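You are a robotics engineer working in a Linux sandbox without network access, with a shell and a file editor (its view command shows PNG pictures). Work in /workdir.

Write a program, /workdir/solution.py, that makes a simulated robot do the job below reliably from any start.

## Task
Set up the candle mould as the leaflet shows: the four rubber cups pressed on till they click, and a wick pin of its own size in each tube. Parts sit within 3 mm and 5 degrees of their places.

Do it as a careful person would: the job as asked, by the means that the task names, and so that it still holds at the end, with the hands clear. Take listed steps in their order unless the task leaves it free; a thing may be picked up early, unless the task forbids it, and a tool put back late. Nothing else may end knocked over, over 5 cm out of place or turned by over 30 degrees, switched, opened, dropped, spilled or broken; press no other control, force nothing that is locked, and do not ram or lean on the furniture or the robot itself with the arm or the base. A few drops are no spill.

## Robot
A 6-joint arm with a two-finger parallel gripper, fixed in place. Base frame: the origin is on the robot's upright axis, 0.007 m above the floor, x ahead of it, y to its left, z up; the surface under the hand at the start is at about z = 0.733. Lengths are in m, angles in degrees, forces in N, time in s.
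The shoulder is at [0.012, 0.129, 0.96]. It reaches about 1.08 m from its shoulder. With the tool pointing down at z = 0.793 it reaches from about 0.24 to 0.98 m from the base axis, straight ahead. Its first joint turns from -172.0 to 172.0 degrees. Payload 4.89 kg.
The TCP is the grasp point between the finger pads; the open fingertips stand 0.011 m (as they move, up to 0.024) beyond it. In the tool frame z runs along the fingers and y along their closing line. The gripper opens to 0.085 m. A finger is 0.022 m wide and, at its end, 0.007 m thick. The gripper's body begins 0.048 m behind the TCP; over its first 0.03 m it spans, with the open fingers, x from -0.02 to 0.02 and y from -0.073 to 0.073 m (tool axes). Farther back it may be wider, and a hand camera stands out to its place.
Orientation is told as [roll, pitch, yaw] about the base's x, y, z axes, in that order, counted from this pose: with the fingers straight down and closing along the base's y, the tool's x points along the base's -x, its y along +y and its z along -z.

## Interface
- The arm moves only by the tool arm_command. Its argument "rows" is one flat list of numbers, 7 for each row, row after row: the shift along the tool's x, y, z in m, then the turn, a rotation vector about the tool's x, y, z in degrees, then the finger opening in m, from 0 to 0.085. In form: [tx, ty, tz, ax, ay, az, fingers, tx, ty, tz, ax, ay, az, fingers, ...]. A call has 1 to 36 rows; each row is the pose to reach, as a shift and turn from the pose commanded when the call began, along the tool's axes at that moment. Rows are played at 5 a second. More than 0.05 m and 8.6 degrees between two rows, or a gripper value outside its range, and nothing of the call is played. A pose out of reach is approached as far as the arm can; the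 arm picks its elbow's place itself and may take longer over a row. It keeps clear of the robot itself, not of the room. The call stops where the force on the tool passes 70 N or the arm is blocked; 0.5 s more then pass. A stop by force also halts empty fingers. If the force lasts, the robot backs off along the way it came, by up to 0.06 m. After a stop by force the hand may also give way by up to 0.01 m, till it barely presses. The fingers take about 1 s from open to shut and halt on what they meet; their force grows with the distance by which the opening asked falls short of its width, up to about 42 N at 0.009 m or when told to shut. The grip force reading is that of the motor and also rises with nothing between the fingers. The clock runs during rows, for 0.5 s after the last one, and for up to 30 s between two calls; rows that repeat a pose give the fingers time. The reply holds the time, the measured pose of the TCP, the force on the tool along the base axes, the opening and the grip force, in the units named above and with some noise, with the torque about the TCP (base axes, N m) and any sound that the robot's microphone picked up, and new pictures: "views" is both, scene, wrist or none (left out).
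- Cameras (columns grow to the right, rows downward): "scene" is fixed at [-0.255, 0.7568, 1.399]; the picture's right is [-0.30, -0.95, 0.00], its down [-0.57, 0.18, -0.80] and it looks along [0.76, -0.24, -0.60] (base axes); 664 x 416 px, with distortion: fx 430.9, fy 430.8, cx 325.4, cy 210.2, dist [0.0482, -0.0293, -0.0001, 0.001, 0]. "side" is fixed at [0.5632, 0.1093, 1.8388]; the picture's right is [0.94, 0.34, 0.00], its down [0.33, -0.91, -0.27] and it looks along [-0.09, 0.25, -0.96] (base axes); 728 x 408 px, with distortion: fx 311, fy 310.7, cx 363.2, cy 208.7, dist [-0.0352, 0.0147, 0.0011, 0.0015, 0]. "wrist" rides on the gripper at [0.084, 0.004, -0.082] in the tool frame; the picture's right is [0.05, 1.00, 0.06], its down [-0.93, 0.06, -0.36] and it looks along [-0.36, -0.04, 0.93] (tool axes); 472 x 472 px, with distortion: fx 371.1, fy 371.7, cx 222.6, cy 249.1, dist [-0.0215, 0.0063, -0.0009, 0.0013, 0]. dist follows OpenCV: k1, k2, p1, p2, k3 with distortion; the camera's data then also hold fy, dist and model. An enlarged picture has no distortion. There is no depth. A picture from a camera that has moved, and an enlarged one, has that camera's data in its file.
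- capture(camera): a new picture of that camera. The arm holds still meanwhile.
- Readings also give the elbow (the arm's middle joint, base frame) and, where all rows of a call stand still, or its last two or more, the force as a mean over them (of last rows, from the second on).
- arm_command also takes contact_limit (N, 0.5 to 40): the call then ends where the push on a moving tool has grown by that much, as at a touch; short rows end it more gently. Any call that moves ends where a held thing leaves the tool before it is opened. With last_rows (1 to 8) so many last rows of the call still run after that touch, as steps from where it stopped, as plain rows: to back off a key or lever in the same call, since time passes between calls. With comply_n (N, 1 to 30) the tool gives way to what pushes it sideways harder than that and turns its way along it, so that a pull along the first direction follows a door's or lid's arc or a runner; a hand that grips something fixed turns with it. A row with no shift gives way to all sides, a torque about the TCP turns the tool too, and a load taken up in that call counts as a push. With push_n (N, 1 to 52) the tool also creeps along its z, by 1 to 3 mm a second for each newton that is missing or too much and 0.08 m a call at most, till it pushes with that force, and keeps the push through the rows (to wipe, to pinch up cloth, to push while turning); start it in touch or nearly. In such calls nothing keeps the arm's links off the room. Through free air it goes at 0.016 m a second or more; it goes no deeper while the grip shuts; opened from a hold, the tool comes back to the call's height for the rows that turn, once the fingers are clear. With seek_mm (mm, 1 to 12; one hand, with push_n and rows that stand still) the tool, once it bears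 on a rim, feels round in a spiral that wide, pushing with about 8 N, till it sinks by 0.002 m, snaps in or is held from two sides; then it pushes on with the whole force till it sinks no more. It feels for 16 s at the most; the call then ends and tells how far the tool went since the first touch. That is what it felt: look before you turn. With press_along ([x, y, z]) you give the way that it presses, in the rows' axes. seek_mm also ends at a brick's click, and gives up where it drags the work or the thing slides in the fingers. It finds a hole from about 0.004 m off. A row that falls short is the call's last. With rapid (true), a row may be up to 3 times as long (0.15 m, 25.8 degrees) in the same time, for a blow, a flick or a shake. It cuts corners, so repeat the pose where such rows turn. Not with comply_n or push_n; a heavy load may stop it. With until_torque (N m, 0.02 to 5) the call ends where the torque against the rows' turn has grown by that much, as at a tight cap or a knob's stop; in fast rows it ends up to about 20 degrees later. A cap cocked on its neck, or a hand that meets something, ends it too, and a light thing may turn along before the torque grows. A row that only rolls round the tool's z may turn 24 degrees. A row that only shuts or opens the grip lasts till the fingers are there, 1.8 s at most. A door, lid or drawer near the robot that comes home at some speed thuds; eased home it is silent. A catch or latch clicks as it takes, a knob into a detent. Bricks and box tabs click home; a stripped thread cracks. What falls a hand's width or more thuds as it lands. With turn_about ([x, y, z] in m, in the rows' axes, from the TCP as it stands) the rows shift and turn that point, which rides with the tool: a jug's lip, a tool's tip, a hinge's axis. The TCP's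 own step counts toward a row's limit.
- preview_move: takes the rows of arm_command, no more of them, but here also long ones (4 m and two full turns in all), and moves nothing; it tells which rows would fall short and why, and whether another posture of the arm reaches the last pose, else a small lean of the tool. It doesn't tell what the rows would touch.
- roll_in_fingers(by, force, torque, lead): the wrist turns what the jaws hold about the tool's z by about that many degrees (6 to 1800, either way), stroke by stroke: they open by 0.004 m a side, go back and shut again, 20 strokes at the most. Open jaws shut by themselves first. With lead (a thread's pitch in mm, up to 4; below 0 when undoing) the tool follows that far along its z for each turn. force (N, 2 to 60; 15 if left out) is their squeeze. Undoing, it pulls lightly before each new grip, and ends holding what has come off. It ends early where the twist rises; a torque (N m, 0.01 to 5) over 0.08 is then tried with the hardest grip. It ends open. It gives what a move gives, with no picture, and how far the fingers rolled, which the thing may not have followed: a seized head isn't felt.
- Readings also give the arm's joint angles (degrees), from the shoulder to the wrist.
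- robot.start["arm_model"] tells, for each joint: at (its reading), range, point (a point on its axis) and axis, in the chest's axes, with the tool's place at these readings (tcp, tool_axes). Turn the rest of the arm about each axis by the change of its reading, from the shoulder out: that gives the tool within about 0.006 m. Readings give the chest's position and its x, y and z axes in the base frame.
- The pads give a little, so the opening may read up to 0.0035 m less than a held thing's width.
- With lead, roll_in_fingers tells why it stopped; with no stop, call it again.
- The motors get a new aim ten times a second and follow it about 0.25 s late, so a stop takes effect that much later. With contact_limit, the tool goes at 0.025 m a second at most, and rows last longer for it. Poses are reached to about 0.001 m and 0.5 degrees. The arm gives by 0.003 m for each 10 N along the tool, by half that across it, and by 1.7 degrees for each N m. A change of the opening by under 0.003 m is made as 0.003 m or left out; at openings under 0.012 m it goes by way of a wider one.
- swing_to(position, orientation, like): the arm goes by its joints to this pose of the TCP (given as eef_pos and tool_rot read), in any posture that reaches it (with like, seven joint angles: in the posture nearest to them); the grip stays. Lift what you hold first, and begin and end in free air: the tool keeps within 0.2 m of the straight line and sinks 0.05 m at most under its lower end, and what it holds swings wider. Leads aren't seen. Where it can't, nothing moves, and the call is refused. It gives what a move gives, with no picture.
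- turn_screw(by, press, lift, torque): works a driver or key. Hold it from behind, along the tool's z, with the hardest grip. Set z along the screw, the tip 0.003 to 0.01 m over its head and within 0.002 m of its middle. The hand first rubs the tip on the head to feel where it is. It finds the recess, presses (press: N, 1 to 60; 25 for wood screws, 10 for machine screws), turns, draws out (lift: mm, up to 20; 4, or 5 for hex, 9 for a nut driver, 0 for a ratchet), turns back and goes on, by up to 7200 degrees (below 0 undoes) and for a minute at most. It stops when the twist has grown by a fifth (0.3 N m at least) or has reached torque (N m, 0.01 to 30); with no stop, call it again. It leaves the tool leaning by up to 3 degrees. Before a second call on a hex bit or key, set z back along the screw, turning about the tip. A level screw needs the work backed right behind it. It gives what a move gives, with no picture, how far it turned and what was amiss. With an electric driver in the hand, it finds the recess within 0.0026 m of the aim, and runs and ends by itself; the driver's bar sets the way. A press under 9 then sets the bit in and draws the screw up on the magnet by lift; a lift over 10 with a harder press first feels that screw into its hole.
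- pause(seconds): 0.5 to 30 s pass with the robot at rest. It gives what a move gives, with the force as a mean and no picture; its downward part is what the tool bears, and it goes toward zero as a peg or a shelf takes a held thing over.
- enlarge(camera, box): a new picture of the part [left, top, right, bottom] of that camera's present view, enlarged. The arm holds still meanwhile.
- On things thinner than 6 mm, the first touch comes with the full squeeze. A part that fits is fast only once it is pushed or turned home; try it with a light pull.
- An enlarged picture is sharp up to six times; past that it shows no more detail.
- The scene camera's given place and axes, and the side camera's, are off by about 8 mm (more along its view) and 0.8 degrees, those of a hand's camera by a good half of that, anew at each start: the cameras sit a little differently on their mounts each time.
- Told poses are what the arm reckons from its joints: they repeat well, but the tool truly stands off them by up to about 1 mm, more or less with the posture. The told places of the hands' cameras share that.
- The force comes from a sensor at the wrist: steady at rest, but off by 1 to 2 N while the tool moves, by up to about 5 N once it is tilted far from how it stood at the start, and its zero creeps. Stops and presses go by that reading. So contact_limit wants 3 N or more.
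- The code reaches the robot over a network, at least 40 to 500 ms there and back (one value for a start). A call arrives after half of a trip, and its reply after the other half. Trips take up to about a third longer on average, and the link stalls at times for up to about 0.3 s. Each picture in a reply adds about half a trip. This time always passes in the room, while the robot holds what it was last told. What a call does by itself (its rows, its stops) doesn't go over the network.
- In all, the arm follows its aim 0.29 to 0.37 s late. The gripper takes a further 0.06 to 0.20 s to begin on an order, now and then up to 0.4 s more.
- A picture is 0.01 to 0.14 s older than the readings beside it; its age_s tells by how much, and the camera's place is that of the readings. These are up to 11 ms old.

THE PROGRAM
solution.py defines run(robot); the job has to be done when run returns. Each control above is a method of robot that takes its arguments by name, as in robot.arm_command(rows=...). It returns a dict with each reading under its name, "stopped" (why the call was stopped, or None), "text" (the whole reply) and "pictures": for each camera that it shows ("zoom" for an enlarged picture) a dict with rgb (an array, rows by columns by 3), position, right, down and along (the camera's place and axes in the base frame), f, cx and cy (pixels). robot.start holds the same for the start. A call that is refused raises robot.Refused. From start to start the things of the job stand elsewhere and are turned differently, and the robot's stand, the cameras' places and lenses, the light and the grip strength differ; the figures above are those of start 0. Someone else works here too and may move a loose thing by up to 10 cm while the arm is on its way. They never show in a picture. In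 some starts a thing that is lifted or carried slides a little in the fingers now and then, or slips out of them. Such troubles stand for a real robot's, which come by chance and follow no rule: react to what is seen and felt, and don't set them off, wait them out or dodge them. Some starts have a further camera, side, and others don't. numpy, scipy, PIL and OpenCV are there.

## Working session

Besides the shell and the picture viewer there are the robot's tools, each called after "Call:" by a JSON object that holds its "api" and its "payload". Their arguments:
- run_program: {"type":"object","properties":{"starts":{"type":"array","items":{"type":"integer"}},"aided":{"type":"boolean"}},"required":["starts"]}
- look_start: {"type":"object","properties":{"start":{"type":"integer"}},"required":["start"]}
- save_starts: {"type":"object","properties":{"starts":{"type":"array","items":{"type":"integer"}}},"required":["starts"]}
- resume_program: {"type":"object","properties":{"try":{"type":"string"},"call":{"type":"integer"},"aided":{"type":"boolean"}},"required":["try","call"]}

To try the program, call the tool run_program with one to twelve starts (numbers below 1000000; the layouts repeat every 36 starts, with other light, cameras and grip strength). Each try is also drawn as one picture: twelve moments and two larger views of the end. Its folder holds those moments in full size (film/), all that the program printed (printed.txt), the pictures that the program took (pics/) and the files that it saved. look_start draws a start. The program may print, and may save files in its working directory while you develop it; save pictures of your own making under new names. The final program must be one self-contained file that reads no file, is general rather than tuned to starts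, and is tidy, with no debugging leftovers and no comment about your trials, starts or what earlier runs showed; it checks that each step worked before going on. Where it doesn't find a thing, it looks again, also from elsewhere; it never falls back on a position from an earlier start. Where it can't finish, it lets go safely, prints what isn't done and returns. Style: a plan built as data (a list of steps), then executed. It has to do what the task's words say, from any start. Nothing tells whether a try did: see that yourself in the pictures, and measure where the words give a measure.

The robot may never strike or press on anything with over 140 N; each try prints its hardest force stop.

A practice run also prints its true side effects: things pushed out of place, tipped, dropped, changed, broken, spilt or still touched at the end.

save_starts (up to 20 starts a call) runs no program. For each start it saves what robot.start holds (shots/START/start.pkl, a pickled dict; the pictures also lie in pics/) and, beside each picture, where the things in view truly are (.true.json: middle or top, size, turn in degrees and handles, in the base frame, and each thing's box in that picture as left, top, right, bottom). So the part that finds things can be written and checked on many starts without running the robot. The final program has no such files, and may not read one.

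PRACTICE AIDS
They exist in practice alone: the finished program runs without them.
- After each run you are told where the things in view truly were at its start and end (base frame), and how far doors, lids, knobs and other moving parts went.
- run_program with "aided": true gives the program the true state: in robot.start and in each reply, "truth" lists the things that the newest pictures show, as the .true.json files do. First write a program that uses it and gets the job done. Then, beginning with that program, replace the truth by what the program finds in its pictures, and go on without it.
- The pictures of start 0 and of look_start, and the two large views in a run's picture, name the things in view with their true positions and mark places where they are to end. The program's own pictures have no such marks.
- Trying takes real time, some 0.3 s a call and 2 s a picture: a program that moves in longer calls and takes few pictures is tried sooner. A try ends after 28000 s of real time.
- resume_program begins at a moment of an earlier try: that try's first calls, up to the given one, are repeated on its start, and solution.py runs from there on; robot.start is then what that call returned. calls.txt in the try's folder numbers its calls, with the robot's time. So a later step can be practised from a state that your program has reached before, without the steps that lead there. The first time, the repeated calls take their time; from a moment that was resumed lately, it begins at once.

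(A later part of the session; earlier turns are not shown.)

```bash
cd /workdir && cat parts/70_bench.py && cat parts/40_arm.py
```

```text
# ---------------------------------------------------------------- keeping track of the table

class Setback(Exception):
    """Something did not go as it should."""


class DeadEnd(Exception):
    """A step has failed too often to go on."""


TABLE_LEVEL, OVERHANG = 0.733, 0.05
HOLDERS = ("rack", "tray")
PARTS = ["cup"] * 4 + ["upright", "stout tube", "slim tube", "stout pin", "slim pin"] * 2
# Shifts of a long part (along it, sideways, up) that leave many of its edges on edges or shadows.
LOOKALIKES = MM * np.vstack([0 * X, *(np.outer((-1, 1), by) for by in (7 * X, 3 * Y, 4 * Z, 14 * X, 8 * Y, 21 * X))])


def sector(middle, half_angle, near, far):
    def inside(points):
        reach = np.linalg.norm(points[:, :2], axis=1)
        return (near < reach) & (reach < far) & (angle_between(points[:, :2], middle[:2]) < half_angle)
    return inside


def circle(middle, radius):
    return lambda points: np.linalg.norm((points - middle)[:, :2], axis=1) < radius


def rectangle_round(outline, margin):
    middle, size, angle = cv2.minAreaRect(outline)
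    axes, half = turn(Z, angle)[:2, :2], np.divide(size, 2) + margin
    return lambda points: np.all(np.abs((points[:, :2] - middle) @ axes) < half, axis=1)


def borne_out(thing, views, others):
    return agreement(thing, views, others)[0] > 0.45


def in_doubt(thing, views, others):
    """Whether the views show enough of a thing's place to tell, and don't bear the thing out."""
    share, visible = agreement(thing, views, others)
    return share < 0.42 and visible > ENOUGH_EDGES


def belied(thing, views, others):
    """Whether the views show a thing's place well, and not the thing."""
    share, visible = agreement(thing, views, others)
    return share < 0.22 and visible > (300 if thing.large else 120)


def settle(thing, views, others, reach):
    """Fits a thing that rests somewhere; one that is nearly upright is taken to be so."""
    if not thing.large or thing.kind == "rail":
        fit([thing], views, others, (reach, 3, 1.5, 1), (4, 4, 4, 6, 6, 6))
    if angle_between(thing.axis, Z) < (6 if thing.kind == "cup" else 1.5):
        thing.pose = turned(thing.pose, frame(Z, thing.pose[:3, 0]) @ thing.pose[:3, :3].T, thing.middle)
        rise = 0.1 if thing.large and thing.kind != "rail" else 2
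        fit([thing], views, others, (reach if thing.large else 1.5, 1.5, 1), (3, 3, rise, 0.001, 0.001, 1))


class Bench:
    """What the robot knows of the things on the table. It looks for them and moves among them."""

    def __init__(self, arm):
        self.arm, self.things, self.mould, self.missing = arm, [], [], []
        self.kit = self.tabletop = self.held = self.in_hand = None

    def others(self, *things):
        return [other for other in self.things if other not in things]

    def room(self):
        return Room(self.others(self.held), self.arm.kinematics)

    def travel(self, goal):
        """Crosses over to a tool pose. Tells whether it got there."""
        load = apply(self.in_hand, self.held.shape.skin) if self.held else np.zeros((0, 3))
        rows = self.room().route(self.arm.tool, goal, (self.arm.opening, self.arm.asked), load)
        return self.arm.play([*rows, goal])

    def go(self, goal, slack=0):
        """Goes to a tool pose in free air, or to within some rows of it."""
        if not (self.travel(goal) or row_count(self.arm.tool, goal) <= slack) or self.arm.touching:
            self.arm.rise(0.02, 0.01)
            raise Setback("the arm was stopped on its way")

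    def look_round(self, points, count, distance, wide=False, ignore=None, best_side=Z):
        """Views of some points from several sides."""
        views = []
        for _ in range(count):
            vantage = self.room().vantage(self.arm, points, distance, views, ignore, best_side)
            if vantage is None:
                raise Setback("there is no place to look from")
            self.go(vantage, slack=1)
            if wide and self.arm.asked < OPEN:
                self.arm.set_fingers(OPEN)
            views.append(self.arm.look_wide(sharp=True) if wide else self.arm.look_at(points, 0.04))
        return views

    def scan(self, middle, reach=0.73, half_angle=45):
        """Views from high above, along an arc round the robot."""
        arm, views = self.arm, []
        station = pose(turn(Y, -10) @ FINGERS_DOWN @ turn(Z, 90), (reach, 0, TABLE_LEVEL + 0.48))
        way = 1 if bearing(arm.tool[:3, 3]) < bearing(middle) else -1
        for angle in bearing(middle) + way * np.arange(-half_angle, half_angle + 1, 15):
            goal = pose(turn(Z, angle)) @ station
            raised = arm.kinematics.drawn_in(shifted(arm.tool, Z * (goal[2, 3] - arm.tool[2, 3])))
            if self.things:
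                self.go(goal, slack=1)
            elif not arm.play([*straight(arm.tool, raised), *arm.kinematics.sweep(raised, goal), goal]):
                raise Setback("the arm was stopped while looking over the table")
            if arm.asked < OPEN:
                arm.set_fingers(OPEN)
            views.append(arm.look_wide(sharp=True))
        return views

    def new(self, *kinds):
        return [Thing(kind, pose(), self.kit) for kind in kinds]

    def find_base(self):
        """Finds the base and the leaflet behind it, and gauges the kit and the camera. Gives the views."""
        overseer = camera_pose(self.arm.robot.start["pictures"]["scene"])
        middle = overseer[:3, 3] + overseer[:3, 2] * (TABLE_LEVEL - overseer[2, 3]) / overseer[2, 2]
        for reach, half_angle in ((0.73, 45), (0.7, 60), (0.6, 90)):
            views = self.scan(middle, reach, half_angle)
            base = gauge_base(views, TABLE_LEVEL)
            if base is None:
                continue
            self.kit, middle = base.kit, base.middle
            self.things = [base, *search(self.new("leaflet"), views, [base], sector(middle, 35, 0.95, 1.3))]
            close = self.look_round(base.skin, 3, 0.34, wide=True, ignore=base)
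            base = gauge_base(views + close, TABLE_LEVEL)
            if all(borne_out(base, [view], ()) for view in close):
                self.kit, self.things[0], self.mould = base.kit, base, [base]
                return views + close
        raise Setback("the base wasn't found")

    def find_holder(self, holder):
        """Looks at the rack or the tray from two sides, and for it round its last known place. Gives the views."""
        views, others = self.look_round(holder.skin, 2, 0.42, wide=True, ignore=holder), self.others(holder)
        rivals = [holder, *search([holder], views, others, circle(holder.middle, 0.16))]
        for rival in rivals:
            settle(rival, views, others, 5)
        holder.pose = max(rivals, key=lambda rival: np.prod(agreement(rival, views, others))).pose
        return views

    def survey(self):
        """Finds the base, the holders and the parts."""
        views = self.find_base()
        middle = self.mould[0].middle
        for kind in ("rail", *HOLDERS):
            for reach in (None, 0.64):
                views += self.scan(middle, reach, 60) if reach else []
                found = search(self.new(kind), views, self.things, sector(middle, 60 if reach else 45, 0.55, 1.08))
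                if found:
                    break
            else:
                raise Setback(f"the {kind} wasn't found")
            self.things += found
        for holder in self.things[-2:]:
            views += self.find_holder(holder)
        self.tabletop, self.missing = table_outline(views, self.things), self.new(*PARTS)
        self.look_for_missing(views)
        if self.missing:
            self.look_everywhere()
        return True

    def miss(self, thing):
        self.things.remove(thing)
        self.missing.append(thing)

    def search_table(self, wanted, views, area, disproved):
        """Searches an area of the table. A few things are sought thoroughly, and also where they jut over its edge."""
        thorough = len(wanted) < 4
        table = rectangle_round(self.tabletop, OVERHANG * thorough)
        return search(wanted, views, self.things, lambda points: area(points) & table(points), 0, thorough, disproved)

    def look_for_missing(self, views, area=circle(np.zeros(3), 1.2)):
        """Takes in the missing things that the views show. A doubtful find is first looked at closely."""
        disproved = []
        for large in (True, False):
            for _ in range(3):
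                wanted = [thing for thing in self.missing if thing.large == large]
                found = self.search_table(wanted, views, area, disproved) if wanted else {}
                self.things += found
                for thing in found:
                    self.missing.remove(next(other for other in self.missing if other.kind == thing.kind))
                doubtful = {thing: thing.at(thing.pose) for thing, merit in found.items() if merit < SURE}
                false = [thing for thing in doubtful if not self.inspect(thing)]
                for thing in false:
                    self.miss(thing)
                    disproved.append(doubtful[thing])
                if not false:
                    break

    def lose(self, thing):
        """Looks round the last known place of a thing that isn't there, for it and for what else has gone."""
        self.miss(thing)
        place = np.r_[thing.middle[:2], self.kit.level + 0.02]
        views = self.look_round(place + 0.08 * turn(Z, np.arange(0, 360, 30)) @ X, 3, 0.42, wide=True)
        gone = [other for other in self.things if belied(other, views, self.things)]
        for other in gone:
            if other not in self.mould and other.kind != "leaflet":
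                self.miss(other)
        if self.mould[0] in gone:
            self.find_mould()
        self.look_for_missing(views, circle(place, 0.3 if gone else 0.22))

    def look_everywhere(self):
        """Looks over the whole table, then closely round each large thing, till nothing is missing."""
        middle = self.mould[0].middle
        self.look_for_missing(self.scan(middle, 0.78, 45) + self.scan(middle, 0.6, 53))
        for thing in [thing for thing in self.things if thing.kind in ("base", *HOLDERS)]:
            if self.missing:
                self.look_for_missing(self.look_round(thing.skin, 4, 0.36, wide=True, ignore=thing))

    def follow_mould(self, views, reach, about):
        """Fits the base with all that is on it, from farther off if need be. Tells whether the views bear it out."""
        slack = (3, 3, 0.5 if len(views) > 1 else 0.001, 0.001, 0.001, 1)
        best, found = 0.4, []
        for reaches in ((reach, 2, 1), (10, 5, 2, 1)):
            parts = [thing.at(thing.pose) for thing in self.mould]
            scene = parts + self.others(*self.mould)
            fit(parts, views, scene, reaches, slack, pose(place=about))
            shares, weights = np.transpose([agreement(part, views, scene) for part in parts])
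            if (share := np.average(shares, weights=weights)) > best:
                best, found = share, parts
            if best > 0.6:
                break
        for thing, part in zip(self.mould, found):
            thing.pose = part.pose
        return bool(found)

    def find_mould(self):
        """Looks at the mould from two sides, and for it if it has been moved. Gives the views."""
        base = self.mould[0]
        for distance in (0.3, 0.45, 0.45):
            skin = np.vstack([thing.skin for thing in self.mould])
            views = self.look_round(skin, 2, distance, wide=True, ignore=base)
            if self.follow_mould(views, 5, base.middle):
                return views
            top = next(thing for thing in reversed(self.mould) if thing.large)
            above = top.pose[2, 3] - base.pose[2, 3]
            for found in search([top], views, self.others(*self.mould), circle(base.middle, 0.16), above):
                move = nearest_spin(top, found.pose) @ inverse(top.pose)
                for thing in self.mould:
                    thing.pose = move @ thing.pose
        raise Setback("the mould is no longer where it was")

    def inspect(self, thing):
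        """Looks at a thing and its neighbours from two sides. Gives the views, or None if it isn't there."""
        views = self.look_round(thing.skin, 2, 0.33 if thing.large else 0.24, wide=thing.large, ignore=thing)
        near = [other for other in self.others(thing) if other.distance([thing.middle]) < 0.05]
        if set(near) & set(self.mould):
            self.follow_mould(views, 3, thing.middle)
        for other in near:
            if other not in self.mould and other.kind != "leaflet":
                settle(other, views, self.things, 3)
        settle(thing, views, self.things, 6)
        if thing.family in ("upright", "tube"):
            starts = shifted(thing.pose, LOOKALIKES @ [thing.axis, np.cross(Z, thing.axis), Z])
            best_fit(thing, starts, views, self.things, (3.5, 2, 1.5, 1), (3, 3, 3, 5, 5, 5))
        if thing.kind == "cup":
            self.find_mouth(thing, views)
        return views if all(borne_out(thing, [view], self.things) for view in views) else None

    def find_mouth(self, cup, views):
        """Settles which end of a cup is its mouth; at a cup that lies, it looks toward both ends."""
        if abs(cup.axis[2]) < 0.7 and borne_out(cup, views, self.things):
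            views = [self.look_round(cup.skin, 1, 0.22, ignore=cup, best_side=Z + end * cup.axis)[0] for end in (-1, 1)]
        flipped = cup.at(turned(cup.pose, turn(cup.pose[:3, 0], 180), cup.middle))
        cup.pose = max(cup, flipped, key=lambda guess: agreement(guess, views, self.others(cup))[0]).pose

    def free_spots(self, thing, count):
        """Clear places for a thing, within easy reach and well away from the table's edge, the best first."""
        spots = np.array(list(product(np.arange(-1, 1, 0.015), repeat=2)))
        inside = np.array([cv2.pointPolygonTest(self.tabletop, spot, True) for spot in spots])
        spots, inside = spots[inside > 0.05], inside[inside > 0.05]
        room = cKDTree(np.vstack([other.skin[::4, :2] for other in self.others(thing)])).query(spots)[0]
        costs = (np.maximum(0.12 - room, 0) / 0.025) ** 2 + (np.maximum(0.14 - inside, 0) / 0.04) ** 2
        costs += ((np.linalg.norm(spots, axis=1) - 0.72) / 0.13) ** 2
        costs += np.linalg.norm(spots - thing.middle[:2], axis=1) / 0.4
        chosen = []
        for _ in range(count):
            chosen.append(np.r_[spots[costs.argmin()], self.kit.level])
            costs[np.linalg.norm(spots - chosen[-1][:2], axis=1) < 0.12] = np.inf
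        return chosen


# ---------------------------------------------------------------- the arm

FINGERS_DOWN = np.diag([-1.0, 1.0, -1.0])


class Kinematics:
    """The arm in the posture that it starts in: elbow up, wrist unflipped."""

    FULL = 0.994

    def __init__(self, start):
        arm, chest = start["arm_model"], np.array(start["chest position"])
        points, axes = np.array(arm["point"]) + chest, np.array(arm["axis"])
        self.origin = np.r_[points[0, :2], points[1, 2]]
        self.upper_arm = np.linalg.norm(np.cross(points[3] - points[1], axes[1]))
        self.forearm = np.linalg.norm(np.cross(points[4] - points[3], axes[1]))
        self.aside = (points[6] - points[0]) @ axes[1]
        self.wrist = abs((points[6] - points[5]) @ axes[5])
        self.hand = (np.array(arm["tcp"]) + chest - points[5]) @ axes[6]

    def solve(self, T):
        """For tool poses: the wrist's (pitch, yaw, roll), the arm's stretch, and points along its far end."""
        x, z = T[..., :3, 0], T[..., :3, 2]
        centre = T[..., :3, 3] - self.hand * z - self.origin
        radius = np.maximum(np.linalg.norm(centre[..., :2], axis=-1), abs(self.aside))
        swing = np.arctan2(centre[..., 1], centre[..., 0]) - np.arcsin(self.aside / radius)
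        ahead = np.multiply.outer(np.cos(swing), X) + np.multiply.outer(np.sin(swing), Y)
        left = np.cross(Z, ahead)
        pitch = np.arctan2(-np.sum(z * ahead, -1), -z[..., 2])
        yaw = np.arccos(np.clip(np.sum(z * left, -1), -1, 1))
        link = ahead * np.cos(pitch)[..., None] - Z * np.sin(pitch)[..., None]
        roll = np.arctan2(-np.sum(x * np.cross(z, link), -1), -np.sum(x * link, -1))
        knee = centre - self.wrist * link
        end = knee - self.aside * left
        stretch = np.linalg.norm(end, axis=-1) / (self.upper_arm + self.forearm)
        bend = self.upper_arm * np.sqrt(1 - np.minimum(stretch, 1) ** 2)
        elbow = end / 2 + np.cross(unit(end), left) * bend[..., None]
        housings = np.stack([centre, knee, *(end + share * (elbow - end) for share in (0, 0.25, 0.5))], axis=-2)
        return np.degrees(np.stack([pitch, yaw, roll], axis=-1)), stretch, housings + self.origin

    def reaches(self, T):
        angles, stretch, _ = self.solve(T)
        return np.all(np.abs(angles - (0, 90, 0)) < (88, 54, 170), axis=-1) & (stretch > 0.36) & (stretch < self.FULL)

    def drawn_in(self, poses):
        """The poses, each moved toward the robot as far as it takes to come within reach."""
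        for _ in range(60):
            excess = np.maximum(self.solve(poses)[1] - self.FULL, 0)
            if not excess.any():
                break
            inward = unit((self.origin - poses[..., :3, 3]) * (1, 1, 0))
            poses = shifted(poses, inward * (0.8 * excess + 0.2 * MM * (excess > 0))[..., None])
        return poses

    def tool_pose(self, places, angles):
        """Tool poses from places of the TCP and the wrist's angles."""
        (pitch, yaw, roll), out = np.transpose(angles), places - self.origin
        aside = self.aside + self.hand * np.cos(np.radians(yaw))
        swing = bearing(out) - np.degrees(np.arcsin(np.clip(aside / np.linalg.norm(out[..., :2], axis=-1), -1, 1)))
        return pose(turn(Z, swing) @ turn(Y, pitch) @ turn(X, 90 - yaw) @ FINGERS_DOWN @ turn(Z, roll), places)

    def sweep(self, a, b):
        """Rows from one pose to another, in an arc round the robot and with the wrist turning evenly."""
        ends = np.array([a, b])
        out = ends[:, :3, 3] - self.origin
        ends = np.column_stack([np.hypot(*out[:, :2].T), bearing(out), out[:, 2], self.solve(ends)[0]])
        for count in range(2, 200):
            marks = np.linspace(*ends, count)
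            places = turn(Z, marks[:, 1])[:, :, 0] * marks[:, :1] + Z * marks[:, 2:3] + self.origin
            poses = self.tool_pose(places, marks[:, 3:])
            if np.all(row_count(poses[:-1], poses[1:]) <= 1):
                break
        return poses[1:]


def row_count(a, b, stride=0.044):
    step = inverse(a) @ b
    turning = np.linalg.norm(rotation_vector(step[..., :3, :3]), axis=-1)
    return np.maximum(np.linalg.norm(step[..., :3, 3], axis=-1) / stride, turning / 7.8)


def straight(a, b, stride=0.044):
    """Rows along a straight line from one pose to another."""
    shares = np.linspace(0, 1, int(row_count(a, b, stride)) + 2)[1:, None]
    step = inverse(a) @ b
    spin = Rotation.from_rotvec(shares * rotation_vector(step[:3, :3]), degrees=True)
    return a @ pose(spin.as_matrix(), shares * step[:3, 3])


class Arm:
    """Moves the tool and takes pictures with the wrist camera."""

    ROWS_PER_CALL = 22

    def __init__(self, robot):
        self.robot, self.reading, self.asked, self.clicked = robot, robot.start, OPEN, False
        self.kinematics = Kinematics(robot.start)
        self.lens = robot.start["pictures"]["wrist"]
        self.mount = Mount(inverse(self.tool) @ camera_pose(self.lens), pose())

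    @property
    def tool(self):
        rotation = Rotation.from_euler("xyz", self.reading["tool_rot"], degrees=True).as_matrix()
        return pose(rotation @ FINGERS_DOWN, self.reading["eef_pos"])

    @property
    def opening(self):
        return self.reading["grip_width"]

    @property
    def force(self):
        return np.array(self.reading["force"])

    @property
    def touching(self):
        return np.linalg.norm(self.force) > 16

    @property
    def gripping(self):
        return self.reading["gripper_force"] > 4 and self.opening > self.asked + MM

    def play(self, poses, **options):
        """Sends the tool through the poses. Tells whether it got to the last one without a stop."""
        for first in range(0, len(poses), self.ROWS_PER_CALL):
            batch = np.array(poses[first:first + self.ROWS_PER_CALL])
            steps = inverse(self.tool) @ batch
            rows = np.column_stack([steps[:, :3, 3], rotation_vector(steps[:, :3, :3]), [self.asked] * len(steps)])
            self.reading = self.robot.arm_command(rows=rows.ravel().tolist(), **options)
            self.clicked |= any(sound in str(self.reading.get("heard")) for sound in ("snap", "click"))
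            if self.reading["stopped"] or row_count(self.tool, batch[-1]) > 0.15:
                return False
        return True

    def lower(self, goal, height):
        """Comes straight down to a pose from some height above it, or as far as to a touch."""
        above = shifted(goal, Z * height)
        return self.play([*straight(self.tool, above, 0.005), *straight(above, goal, 0.005), goal], contact_limit=4)

    def rise(self, height, stride, along=Z):
        goal = self.kinematics.drawn_in(shifted(self.tool, along * height))
        return any(self.play([*straight(self.tool, goal, stride), goal]) for _ in range(2))

    def press(self, force, **options):
        """Pushes straight down."""
        self.play([self.tool] * 8, push_n=force, press_along=(-self.tool[2, :3]).tolist(), **options)

    def set_fingers(self, opening, wait=0):
        self.asked = float(np.clip(opening, 0, OPEN))
        self.reading = self.robot.arm_command(rows=([0.0] * 6 + [self.asked]) * (2 + round(5 * wait)))

    def _view(self, boxes):
        tiles = [self.robot.enlarge(camera="wrist", box=[int(round(n)) for n in box])["pictures"]["zoom"]
                 for box in boxes]
        return View(tiles, self.mount, self.opening)

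    def look_wide(self, sharp=False):
        """The camera's whole view; a sharp one is joined from four enlarged quarters."""
        size = np.array(self.lens["rgb"].shape[1::-1])
        part = size // 2 + 8 if sharp else size
        corners = sorted(set(product(*zip((0, 0), size - part))))
        return self._view([(*corner, *(corner + part)) for corner in corners])

    def look_at(self, points, margin=0.012):
        """An enlarged view that holds the points."""
        size = np.array(self.lens["rgb"].shape[1::-1])
        local = apply(inverse(self.tool @ self.mount.true), points)
        depth = np.maximum(local[:, 2:], 0.02)
        low, high = (extreme((local[:, :2] + side * margin) / depth, axis=0) * self.lens["f"]
                     + (self.lens["cx"], self.lens["cy"]) for extreme, side in ((np.min, -1), (np.max, 1)))
        low, high = np.clip([low, high], 0, size)
        half = int(np.clip((high - low).max() / 2, 40, size.min() / 2))
        middle = np.round(np.clip((low + high) / 2, half, size - half))
        return self._view([(*(middle - half), *(middle + half))])
```

```bash
cd /workdir && cat parts/35_search.py
```

```text
# ---------------------------------------------------------------- finding things

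class Relief:
    """How high the table and the things on it stand, with the things grown by a margin."""

    def __init__(self, things, level, margin, cell=2 * MM):
        skin = np.vstack([thing.skin for thing in things])
        self.cell, self.corner = cell, skin[:, :2].min(0) - margin - 12 * cell
        cells = ((skin[:, :2] - self.corner) / cell).astype(int)
        heights = np.zeros(cells.max(0) + cells.min(0) + 1, np.float32)
        np.maximum.at(heights, tuple(cells.T), np.maximum(skin[:, 2] - level, 0))
        heights = cv2.morphologyEx(heights, cv2.MORPH_CLOSE, disc(4 * MM / cell))
        self.heights = cv2.dilate(heights, disc(margin / cell)) + np.float32(level)

    def under(self, points):
        cells = ((points[..., :2] - self.corner) / self.cell).astype(int)
        rows, columns = self.heights.shape
        return self.heights[np.clip(cells[..., 0], 0, rows - 1), np.clip(cells[..., 1], 0, columns - 1)]

    def clearance(self, poses, points):
        """For each pose, how far the lowest of the points that ride with it stays above the relief."""
        gaps = [np.zeros(0)]
        for first in range(0, len(poses), 200):
            batch = poses[first:first + 200]
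            moved = points @ np.swapaxes(batch[:, :3, :3], 1, 2) + batch[:, None, :3, 3]
            gaps.append((moved[..., 2] - self.under(moved)).min(1))
        return np.concatenate(gaps)


def disc(radius):
    span = np.arange(-int(radius + 0.5), int(radius + 0.5) + 1)
    return (np.hypot(*np.meshgrid(span, span)) < radius + 0.5).astype(np.uint8)


def stud_row(view, level):
    """The pixels of the base's four bright studs, in their order, or None."""
    height = level + 16 * MM
    per_mm = view.f * MM / view.project(view.on_level(view.centre, height))[1]
    red = np.log(cv2.GaussianBlur(view.rgb[..., 0].astype(np.float32), (0, 0), 1.8 * per_mm) + 15)
    ring = disc(9 * per_mm)
    ring = ring - cv2.erode(ring, disc(1), borderValue=0)
    lone = (red - cv2.dilate(red, ring)) * (red == cv2.dilate(red, disc(5 * per_mm)))
    rows, columns = np.nonzero(lone > 0.12)
    order = np.argsort(-lone[rows, columns])[:60]
    pixels, strength = np.column_stack([columns, rows])[order], lone[rows, columns][order]
    spots = view.on_level(pixels, height)
    shares = (np.array(STUDS)[:, None] - STUDS[0]) / np.ptp(STUDS)
    best, found = 0, None
    for a, b in combinations(spots, 2):
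        if 0.82 < np.linalg.norm(b - a) / (np.ptp(STUDS) * MM) < 1.12:
            misses = np.linalg.norm((a + shares * (b - a))[:, None] - spots, axis=-1)
            row = misses.argmin(1)
            merit = strength[row].min() * (1 - misses.min(1).max() / (3.5 * MM))
            if merit > best:
                best, found = merit, pixels[row]
    return found if best > 0.1 else None


def gauge_base(views, level):
    """Finds the base by its studs, and with it the kit's scale, the table and the camera's mount."""
    rows = [(view, row) for view in views if (row := stud_row(view, level)) is not None]
    if not rows:
        return None
    spots = [view.on_level(row, level + 16 * MM) for view, row in rows]
    centres = np.mean(spots, axis=1)
    usual = np.linalg.norm(centres[:, None] - centres, axis=-1).sum(1).argmin()
    along = spots[usual][-1] - spots[usual][0]
    rows = [(view, row[np.argsort(seen @ along)]) for (view, row), seen in zip(rows, spots)
            if np.linalg.norm(seen.mean(0) - centres[usual]) < 0.05]
    mount = views[0].mount
    base = Thing("base", pose(), Kit(1, level))
    guess = np.r_[np.zeros(6), centres[usual][:2], level, bearing(along), 0.96]
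    spread = np.r_[4 * MM, 4 * MM, 8 * MM, [0.008] * 3, 0.05, 0.05, 0.015, 10, 0.05]

    def misses(changes):
        values = guess + changes * spread
        mount.fix = pose(Rotation.from_rotvec(values[3:6]).as_matrix(), values[:3])
        base.pose, base.kit.scale = pose(turn(Z, values[9]), values[6:9]), values[10]
        studs = apply(base.pose, np.array([(x, 0, 16.5) for x in STUDS]) * MM * base.kit.scale)
        return np.r_[np.ravel([view.project(studs)[0] - row for view, row in rows]), changes]

    misses(least_squares(misses, np.zeros(len(guess)), loss="soft_l1").x)
    views, slack = [view for view, _ in rows], (5, 5, 5, 0.01, 0.01, 3)
    fit([base], views, (), (5, 3, 2, 1.5, 1), slack, kit=base.kit)
    find_pads(views[-3:], base.kit)
    fit([base], views, (), (4, 2), slack)
    fit([base], views, (), (1.5, 1, 1), slack, kit=base.kit)
    base.kit.level = base.pose[2, 3]
    base.kit.grey = np.median(np.log(colours_on(base, views) + 10), axis=0)
    return base


def find_pads(views, kit):
    """Shifts the camera on its mount to where the views best bear out the open finger pads."""
    mount = views[0].mount
    shifts = np.array(list(product(range(-2, 3), range(-2, 3), range(-3, 4)))) * (1.5 * MM, MM, 1.5 * MM)

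    def merit(fix):
        mount.fix = fix
        return sum(agreement(Thing("pads", view.tool, kit), [view])[0] for view in views)

    mount.fix = max(inverse(mount.told) @ shifted(mount.true, shifts), key=merit)


def colours_on(thing, views, others=()):
    skin = thing.skin[::len(thing.skin) // 300 + 1]
    colours = [sample(view.rgb, view.project(skin[view.shows(skin, others)])[0]) for view in views]
    return np.vstack(colours + [np.zeros((1, 3))]).astype(np.float32)


def table_outline(views, known):
    """The outline of what the views show of the table's top, which has one tint."""
    span = np.arange(-1.4, 1.4, 0.01)
    ground = np.stack([*np.meshgrid(span, span), np.full((len(span),) * 2, known[0].kit.level)], axis=-1)
    tints = np.full((len(views), *ground.shape[:2], 2), np.nan, np.float32)
    for view, tint in zip(views, tints):
        pixels = view.project(ground)[0]
        seen = view.frames(pixels)
        seen[seen] = view.shows(ground[seen], known)
        tint[seen] = np.diff(np.log(view.tones(3, pixels[seen])), axis=-1)
    between = cv2.convexHull(np.float32(np.vstack([thing.skin[:, :2] for thing in known])))
    sure = cv2.fillConvexPoly(np.zeros(ground.shape[:2], np.uint8), np.int32((between - span[0]) / 0.01), 1)
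    alike = np.linalg.norm(tints - np.nanmedian(tints[:, sure > 0], axis=(0, 1)), axis=-1) < 0.16
    mostly_alike = np.uint8(2 * alike.sum(0) > np.isfinite(tints[..., 0]).sum(0))
    top = cv2.morphologyEx(mostly_alike | sure, cv2.MORPH_OPEN, disc(2))
    patches = cv2.connectedComponents(top)[1]
    return cv2.convexHull(np.float32(ground[patches == np.median(patches[sure > 0])][:, :2]))


class Rest(NamedTuple):
    """A way to lie: the tilt, the step of the yaws to try, how high it is propped (mm), and how usual it is."""
    tilt: float
    step: float = 360
    props: float = 0
    odds: float = 1
    roll: float = 0


RESTS = {
    "base": [Rest(0, 3)], "rack": [Rest(0, 3)], "tray": [Rest(0, 3)], "leaflet": [Rest(60, 2)],
    "rail": [Rest(0, 3, props=15), Rest(0, 3, props=4)],
    "cup": [Rest(0), Rest(28, 30, odds=0.85), Rest(90, 15, odds=0.7), Rest(180, odds=0.7)],
    "upright": [Rest(0, 6), Rest(90, 4, odds=0.8)],
    "tube": [Rest(0), Rest(74, 3), Rest(86, 3), Rest(91, 3, props=6), Rest(180, odds=0.6)],
    "pin": [Rest(0), Rest(0, props=-7), Rest(14, 30), Rest(180, odds=0.7),
            *(Rest(tilt, 8) for tilt in (58, 72, 88, 110, 124, 138))],
}
# Further ways to lie, for a thing that has fallen against another.
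LEANS = {
    "rail": [*(Rest(tilt, 3, odds=0.8, roll=90) for tilt in (8, 16, 24)), Rest(30, 3, odds=0.8),
             *(Rest(0, 3, props=height, odds=0.8) for height in (35, 102, 122))],
    "cup": [Rest(tilt, 20, odds=0.6) for tilt in (60, 120, 150)],
    "upright": [*(Rest(tilt, 4, odds=0.7) for tilt in (20, 45, 62, 76, 104, 118)),
                *(Rest(90, 4, odds=0.6, roll=roll) for roll in (30, 60, 90, 120, 150))],
    "tube": [Rest(tilt, 4, odds=0.8) for tilt in (20, 42, 60, 102, 115, 130)],
}
SURE, LIKELY = 0.45, 0.08
FACING_THE_ROBOT = ("leaflet", "tray")
EYES = unit(np.array([p for p in product((-1, -0.42, 0, 0.42, 1), repeat=3) if np.abs(p).max() == 1]))

# The colours of the kinds, against the base's grey: bounds on the logs of red/green, green/blue and green.
OAK = [(0.15, 0.45), (0.18, 0.55), (-0.5, 1.0)]
PEWTER = [(-0.3, 0.15), (-0.12, 0.12), (-3, 3)]
TINTS = {
    "base": [(-0.08, 0.08), (-0.08, 0.08), (-1.2, 0.25)],
    "leaflet": [(-0.1, 0.1), (-0.1, 0.1), (0.5, 3)],
    "tray": [(-0.08, 0.08), (-0.05, 0.1), (0, 1.0)],
    "rack": [(0.42, 1.2), (-0.3, 0.5), (-1.0, 0.7)],
    "cup": [(0.4, 1.4), (-0.3, 0.75), (-1.2, 0.9)],
    "slim pin": [(0.06, 0.48), (0.16, 0.6), (-0.3, 1.2)],
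    "stout pin": [(0.06, 0.52), (0.04, 0.4), (-1.0, 0.5)],
    "rail": OAK, "upright": OAK, "slim tube": PEWTER, "stout tube": PEWTER,
}


def likeness(thing, colours):
    """How well colours suit a thing, from 0 to 1."""
    red, green, blue = np.moveaxis(np.log(colours + 10) - thing.kit.grey, -1, 0)
    beyond = sum((value - np.clip(value, *bounds)) ** 2
                 for value, bounds in zip((red - green, green - blue, green), TINTS[thing.kind]))
    return 1 / (1 + beyond / 0.07 ** 2)


@lru_cache(maxsize=32)
def templates(shape):
    """The point where a shape's edges are densest, and even samples of its outline from each of EYES."""
    anchor = np.average(shape.creases[:, :3], axis=0, weights=shape.creases[:, 6])
    samples = []
    for eye in EYES:
        edges = shape.outline(anchor + 0.6 * eye)
        ladder = np.cumsum(edges[:, 6] * np.linalg.norm(np.cross(edges[:, 3:6], eye), axis=1))
        samples.append(edges[np.searchsorted(ladder, (np.arange(72) + 0.5) / 72 * ladder[-1]), :6]
                       if len(edges) else np.zeros((72, 6)))
    return anchor, np.array(samples) - np.r_[anchor, 0, 0, 0]


class EdgeField:
    """The edges of a view that no known thing accounts for, sorted by direction and spread a little."""

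    BINS = 8
    COARSE = 3

    def __init__(self, view, known, grain, around):
        self.view, self.zoom = view, min(1.0, view.project(around)[1] / view.f / grain)
        small = cv2.resize(view.rgb, None, fx=self.zoom, fy=self.zoom, interpolation=cv2.INTER_AREA)
        colours = cv2.GaussianBlur(small.astype(np.float32), (0, 0), 0.8)
        across, down = (cv2.Sobel(np.log(colours + 40), -1, *order, scale=0.25) for order in ((1, 0), (0, 1)))
        doubled = np.sum((across + 1j * down) ** 2, axis=-1)
        power, heading = np.abs(doubled), np.angle(doubled) / 2
        pixels = np.moveaxis(np.indices(power.shape, np.float32)[::-1], 0, -1)
        normal = np.stack([np.cos(heading), np.sin(heading)], axis=-1)
        ridge = (power >= sample(power, pixels + normal)) & (power >= sample(power, pixels - normal))
        clarity = ridge * power / (power + np.float32(0.07 ** 2))
        maps = [clarity * np.cos(heading - np.float32(np.pi * k / self.BINS)) ** 16 for k in range(self.BINS)]
        for thing in known:
            self._erase(maps, thing)
        spread = np.array([cv2.GaussianBlur(cv2.dilate(m, disc(2)), (0, 0), 1.0) for m in maps])
        self.maps = np.clip(100 * (spread - 0.4 * spread.mean(0)), -10, 100).astype(np.int8)
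        coarse = np.s_[::self.COARSE, ::self.COARSE]
        ground = view.on_level((pixels[coarse] + 0.5) / self.zoom - 0.5, around[2])[1::3, 1::3]
        open_to_view = view.shows(ground.reshape(-1, 3), [thing for thing in known if thing.kind == "leaflet"])
        self.open = cv2.resize(np.uint8(open_to_view.reshape(ground.shape[:2])), power.shape[::-1])
        self.open[[0, -1]] = self.open[:, [0, -1]] = 0
        self.maps[:, self.open == 0] = 20
        self.colours = colours[coarse].copy()
        self.edges = np.array([cv2.GaussianBlur(cv2.blur(m, (3, 3))[coarse], (0, 0), 4) for m in maps])
        self._promise = {}

    def _pixels(self, points):
        return (self.view.project(points)[0] + 0.5) * self.zoom - 0.5

    def _bins(self, points, tangents):
        ahead = self._pixels(points + tangents * MM) - self._pixels(points)
        return np.round((bearing(ahead) + 90) * self.BINS / 180).astype(int) % self.BINS

    def _erase(self, maps, thing):
        edges = thing.shape.outline(apply(inverse(thing.pose), self.view.camera[:3, 3]))
        points, tangents = apply(thing.pose, edges[:, :3]), edges[:, 3:6] @ thing.pose[:3, :3].T
        strokes = np.stack([self._pixels(points + side * 2 * MM * tangents) for side in (-1, 1)], axis=1)
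        bins = self._bins(points, tangents)
        for k, image in enumerate(maps):
            alike = (bins - k + 2) % self.BINS < 5
            cv2.polylines(image, list(np.round(strokes[alike]).astype(np.int32)), False, 0, 3)

    def shows(self, points):
        return sample(self.open, self._pixels(points)) > 0.5

    def promise(self, thing, points):
        """How much of a thing's colour lies round the points; for a small thing, also how many edges."""
        if thing.kind not in self._promise:
            promise = cv2.GaussianBlur(likeness(thing, self.colours).astype(np.float32), (0, 0), 2.4)
            if thing.family in ROUND:
                promise *= np.median(self.edges, axis=0)
            elif not thing.large:
                promise *= cv2.GaussianBlur(self.edges.mean(0), (0, 0), 8)
            self._promise = {thing.kind: promise}
        return sample(self._promise[thing.kind], self._pixels(points) / self.COARSE)

    def scores(self, samples, rotations, anchors):
        """How well an outline matches at each of some nearby anchors (rows), for each rotation (columns)."""
        centre = anchors.mean(0)
        nearest = ((self.view.camera[:3, 3] - centre) @ rotations @ EYES.T).argmax(1)
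        points, tangents = (samples[nearest, :, k:k + 3] @ np.swapaxes(rotations, 1, 2) for k in (0, 3))
        offsets = np.round(self._pixels(centre + points) - self._pixels(centre)).astype(np.int32)
        spots = np.round(self._pixels(anchors)).astype(np.int32)
        _, height, width = self.maps.shape
        columns = np.clip(spots[:, 0, None, None] + offsets[..., 0], 0, width - 1)
        rows = np.clip(spots[:, 1, None, None] + offsets[..., 1], 0, height - 1)
        planes = (self._bins(centre + points, tangents) * height * width).astype(np.int32)
        return self.maps.take(rows * width + columns + planes).sum(-1, dtype=np.int16) / (100 * samples.shape[1])


def proposals(thing, rests, fields, spots, count):
    """The likeliest poses, with their scores, of a thing that rests on one of the spots."""
    anchor, samples = templates(thing.shape)
    found, most = [], 2500 if thing.family in ROUND else 6500
    for rest in rests:
        rotations = turn(Z, np.arange(0, 360, rest.step)) @ turn(X, rest.tilt) @ turn(Z, rest.roll)
        anchors = spots + Z * (rest.props * MM - ((thing.shape.skin - anchor) @ rotations[0, 2]).min())
        seen = np.array([field.shows(anchors) for field in fields])
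        shares = seen / (seen.sum(0) + 0.3)
        promise = np.sum([field.promise(thing, anchors) for field in fields] * shares, axis=0)
        chosen = np.argsort(-promise)[:min(most, np.sum(promise > 0.02 * promise.max()))]
        tiles = np.floor(anchors[chosen] / (0.05, 0.05, 0.02)) @ (1e4, 1e2, 1)
        for tile in np.unique(tiles):
            group = chosen[tiles == tile]
            total = sum(share[:, None] * field.scores(samples, rotations, anchors[group])
                        for field, share in zip(fields, shares[:, group]) if share.any())
            if thing.kind in FACING_THE_ROBOT:
                total = total * (angle_between(rotations[:, :2, 1], anchors[group[0], :2]) < 75)
            place, rotation = np.unravel_index(total.argmax(), total.shape)
            found.append((total.max() * rest.odds, anchors[group[place]], rotations[rotation]))
    kept = []
    for score, place, rotation in sorted(found, key=lambda entry: -entry[0]):
        near = [R for _, p, R in kept if np.linalg.norm(p - place) < 0.025]
        if len(kept) < count and len(near) < 2 and all(angle_between(R[:, 2], rotation[:, 2]) > 22 for R in near):
            kept.append((score, place, rotation))
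    return [(score, thing.at(pose(rotation, place - rotation @ anchor))) for score, place, rotation in kept]


def overlap(a, b):
    """Whether two things would share the same room."""
    if np.linalg.norm(a.middle - b.middle) > a.shape.radius + b.shape.radius:
        return False
    a, b = sorted((a, b), key=lambda thing: thing.shape.radius)
    return np.mean(b.distance(a.skin[::3]) < -MM) > 0.12 or np.linalg.norm(a.middle - b.middle) < 0.008


def supports(area, known, grain, raised):
    """Points of an area that a thing may rest on: the table, the flat plates, and if raised also higher tops."""
    level = known[0].kit.level
    span = np.arange(-1.3, 1.3, 3 * grain)
    spots = np.stack([*np.meshgrid(span, span), np.full((len(span),) * 2, level)], axis=-1).reshape(-1, 3)
    spots = spots[area(spots)]
    if not raised:
        return spots
    plates = [thing for thing in known if thing.large and thing.kind != "leaflet"]
    low = Relief([thing for thing in plates if thing.middle[2] < level + 0.04], level, 0).under(spots) - level
    high = Relief(plates, level, 0).under(spots) - level
    layers = (np.minimum(low, 8 * MM), low > -1), (low, low > 0.01), (high, high > low + 0.01)
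    return np.vstack([(spots + np.outer(height, Z))[where] for height, where in layers])


def hanging(thing, known):
    """A pin as it would hang by its disc in each wide hole of the rack, where the two rims look like one."""
    racks = [other for other in known if other.kind == "rack" and thing.family == "pin"]
    return [(0.5, thing.at(pose(place=rack.point(x, 51, 8.5)))) for rack in racks for x in RACK_HOLES]


def guesses(thing, count, fields, spots, known, thorough):
    """Fitted poses that a thing may have, each with the views that show it and how likely it seemed at first.

    A thorough search also goes by each view alone, which doesn't depend on how high the thing lies.
    """
    rests = RESTS[thing.family] + LEANS.get(thing.family, []) * thorough
    slack = (8, 8, 0.2, 0.3, 0.3, 4) if thing.large and thing.kind != "rail" else (3, 3, 3, 6, 6, 6)
    reaches = np.array([4, 2.5, 1.5]) * (1.7 if thing.large else 1)
    for chosen in [fields] + [[field] for field in fields if thorough]:
        number, special = (count, hanging(thing, known)) if chosen is fields else (2, [])
        for score, guess in proposals(thing, rests, chosen, spots, number) + special:
            showing = [field.view for field in fields if field.shows(guess.skin[::20]).mean() > 0.2]
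            if not showing:
                continue
            if chosen is not fields:
                fit([guess], [chosen[0].view], known, reaches, slack)
                fit([guess], showing, known, reaches[:2] * 2, slack)
            fit([guess], showing, known, reaches, slack)
            tint = likeness(guess, colours_on(guess, showing, known)).mean()
            yield guess, showing, score * min(1, tint / 0.7) ** 2


def same_guess(a, b):
    return a.kind == b.kind and np.linalg.norm(a.middle - b.middle) < 0.015 and angle_between(a.axis, b.axis) < 25


def search(wanted, views, known, area, above=0, thorough=False, disproved=()):
    """Finds what it can of the wanted things in an area, given as a test of points. Gives each with its merit."""
    large = wanted[0].large
    grain = 2 * MM if large else 0.8 * MM
    spots = supports(area, known, grain, not large) + Z * above
    few = spots[::len(spots) // 300 + 1]
    framed = [few[view.frames(view.project(few)[0])] for view in views]
    fields = [EdgeField(view, known, grain, part.mean(0)) for view, part in zip(views, framed) if len(part)]
    found, lacking = {}, Counter(thing.kind for thing in wanted)
    if not fields:
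        return found

    def merit(guess, showing, prior):
        share, visible = agreement(guess, showing, [*known, *found], found)
        return prior * (share - 0.25) * visible ** 0.25

    queue = [(merit(*entry), entry) for thing in {thing.kind: thing for thing in wanted}.values()
             for entry in guesses(thing, 4 + 3 * (lacking[thing.kind] - large), fields, spots, known, thorough)]
    while queue:
        queue.sort(key=lambda item: item[0])
        stale, entry = queue.pop()
        guess = entry[0]
        crowded = any(overlap(guess, other) for other in [*known, *found] if not other.large)
        repeated = any(same_guess(guess, other) for other in disproved)
        if stale > LIKELY and lacking[guess.kind] and not (crowded or repeated):
            fresh = merit(*entry)
            if fresh > 0.97 * stale:
                found[guess] = fresh
                lacking[guess.kind] -= 1
            else:
                queue.append((fresh, entry))
    return found
```

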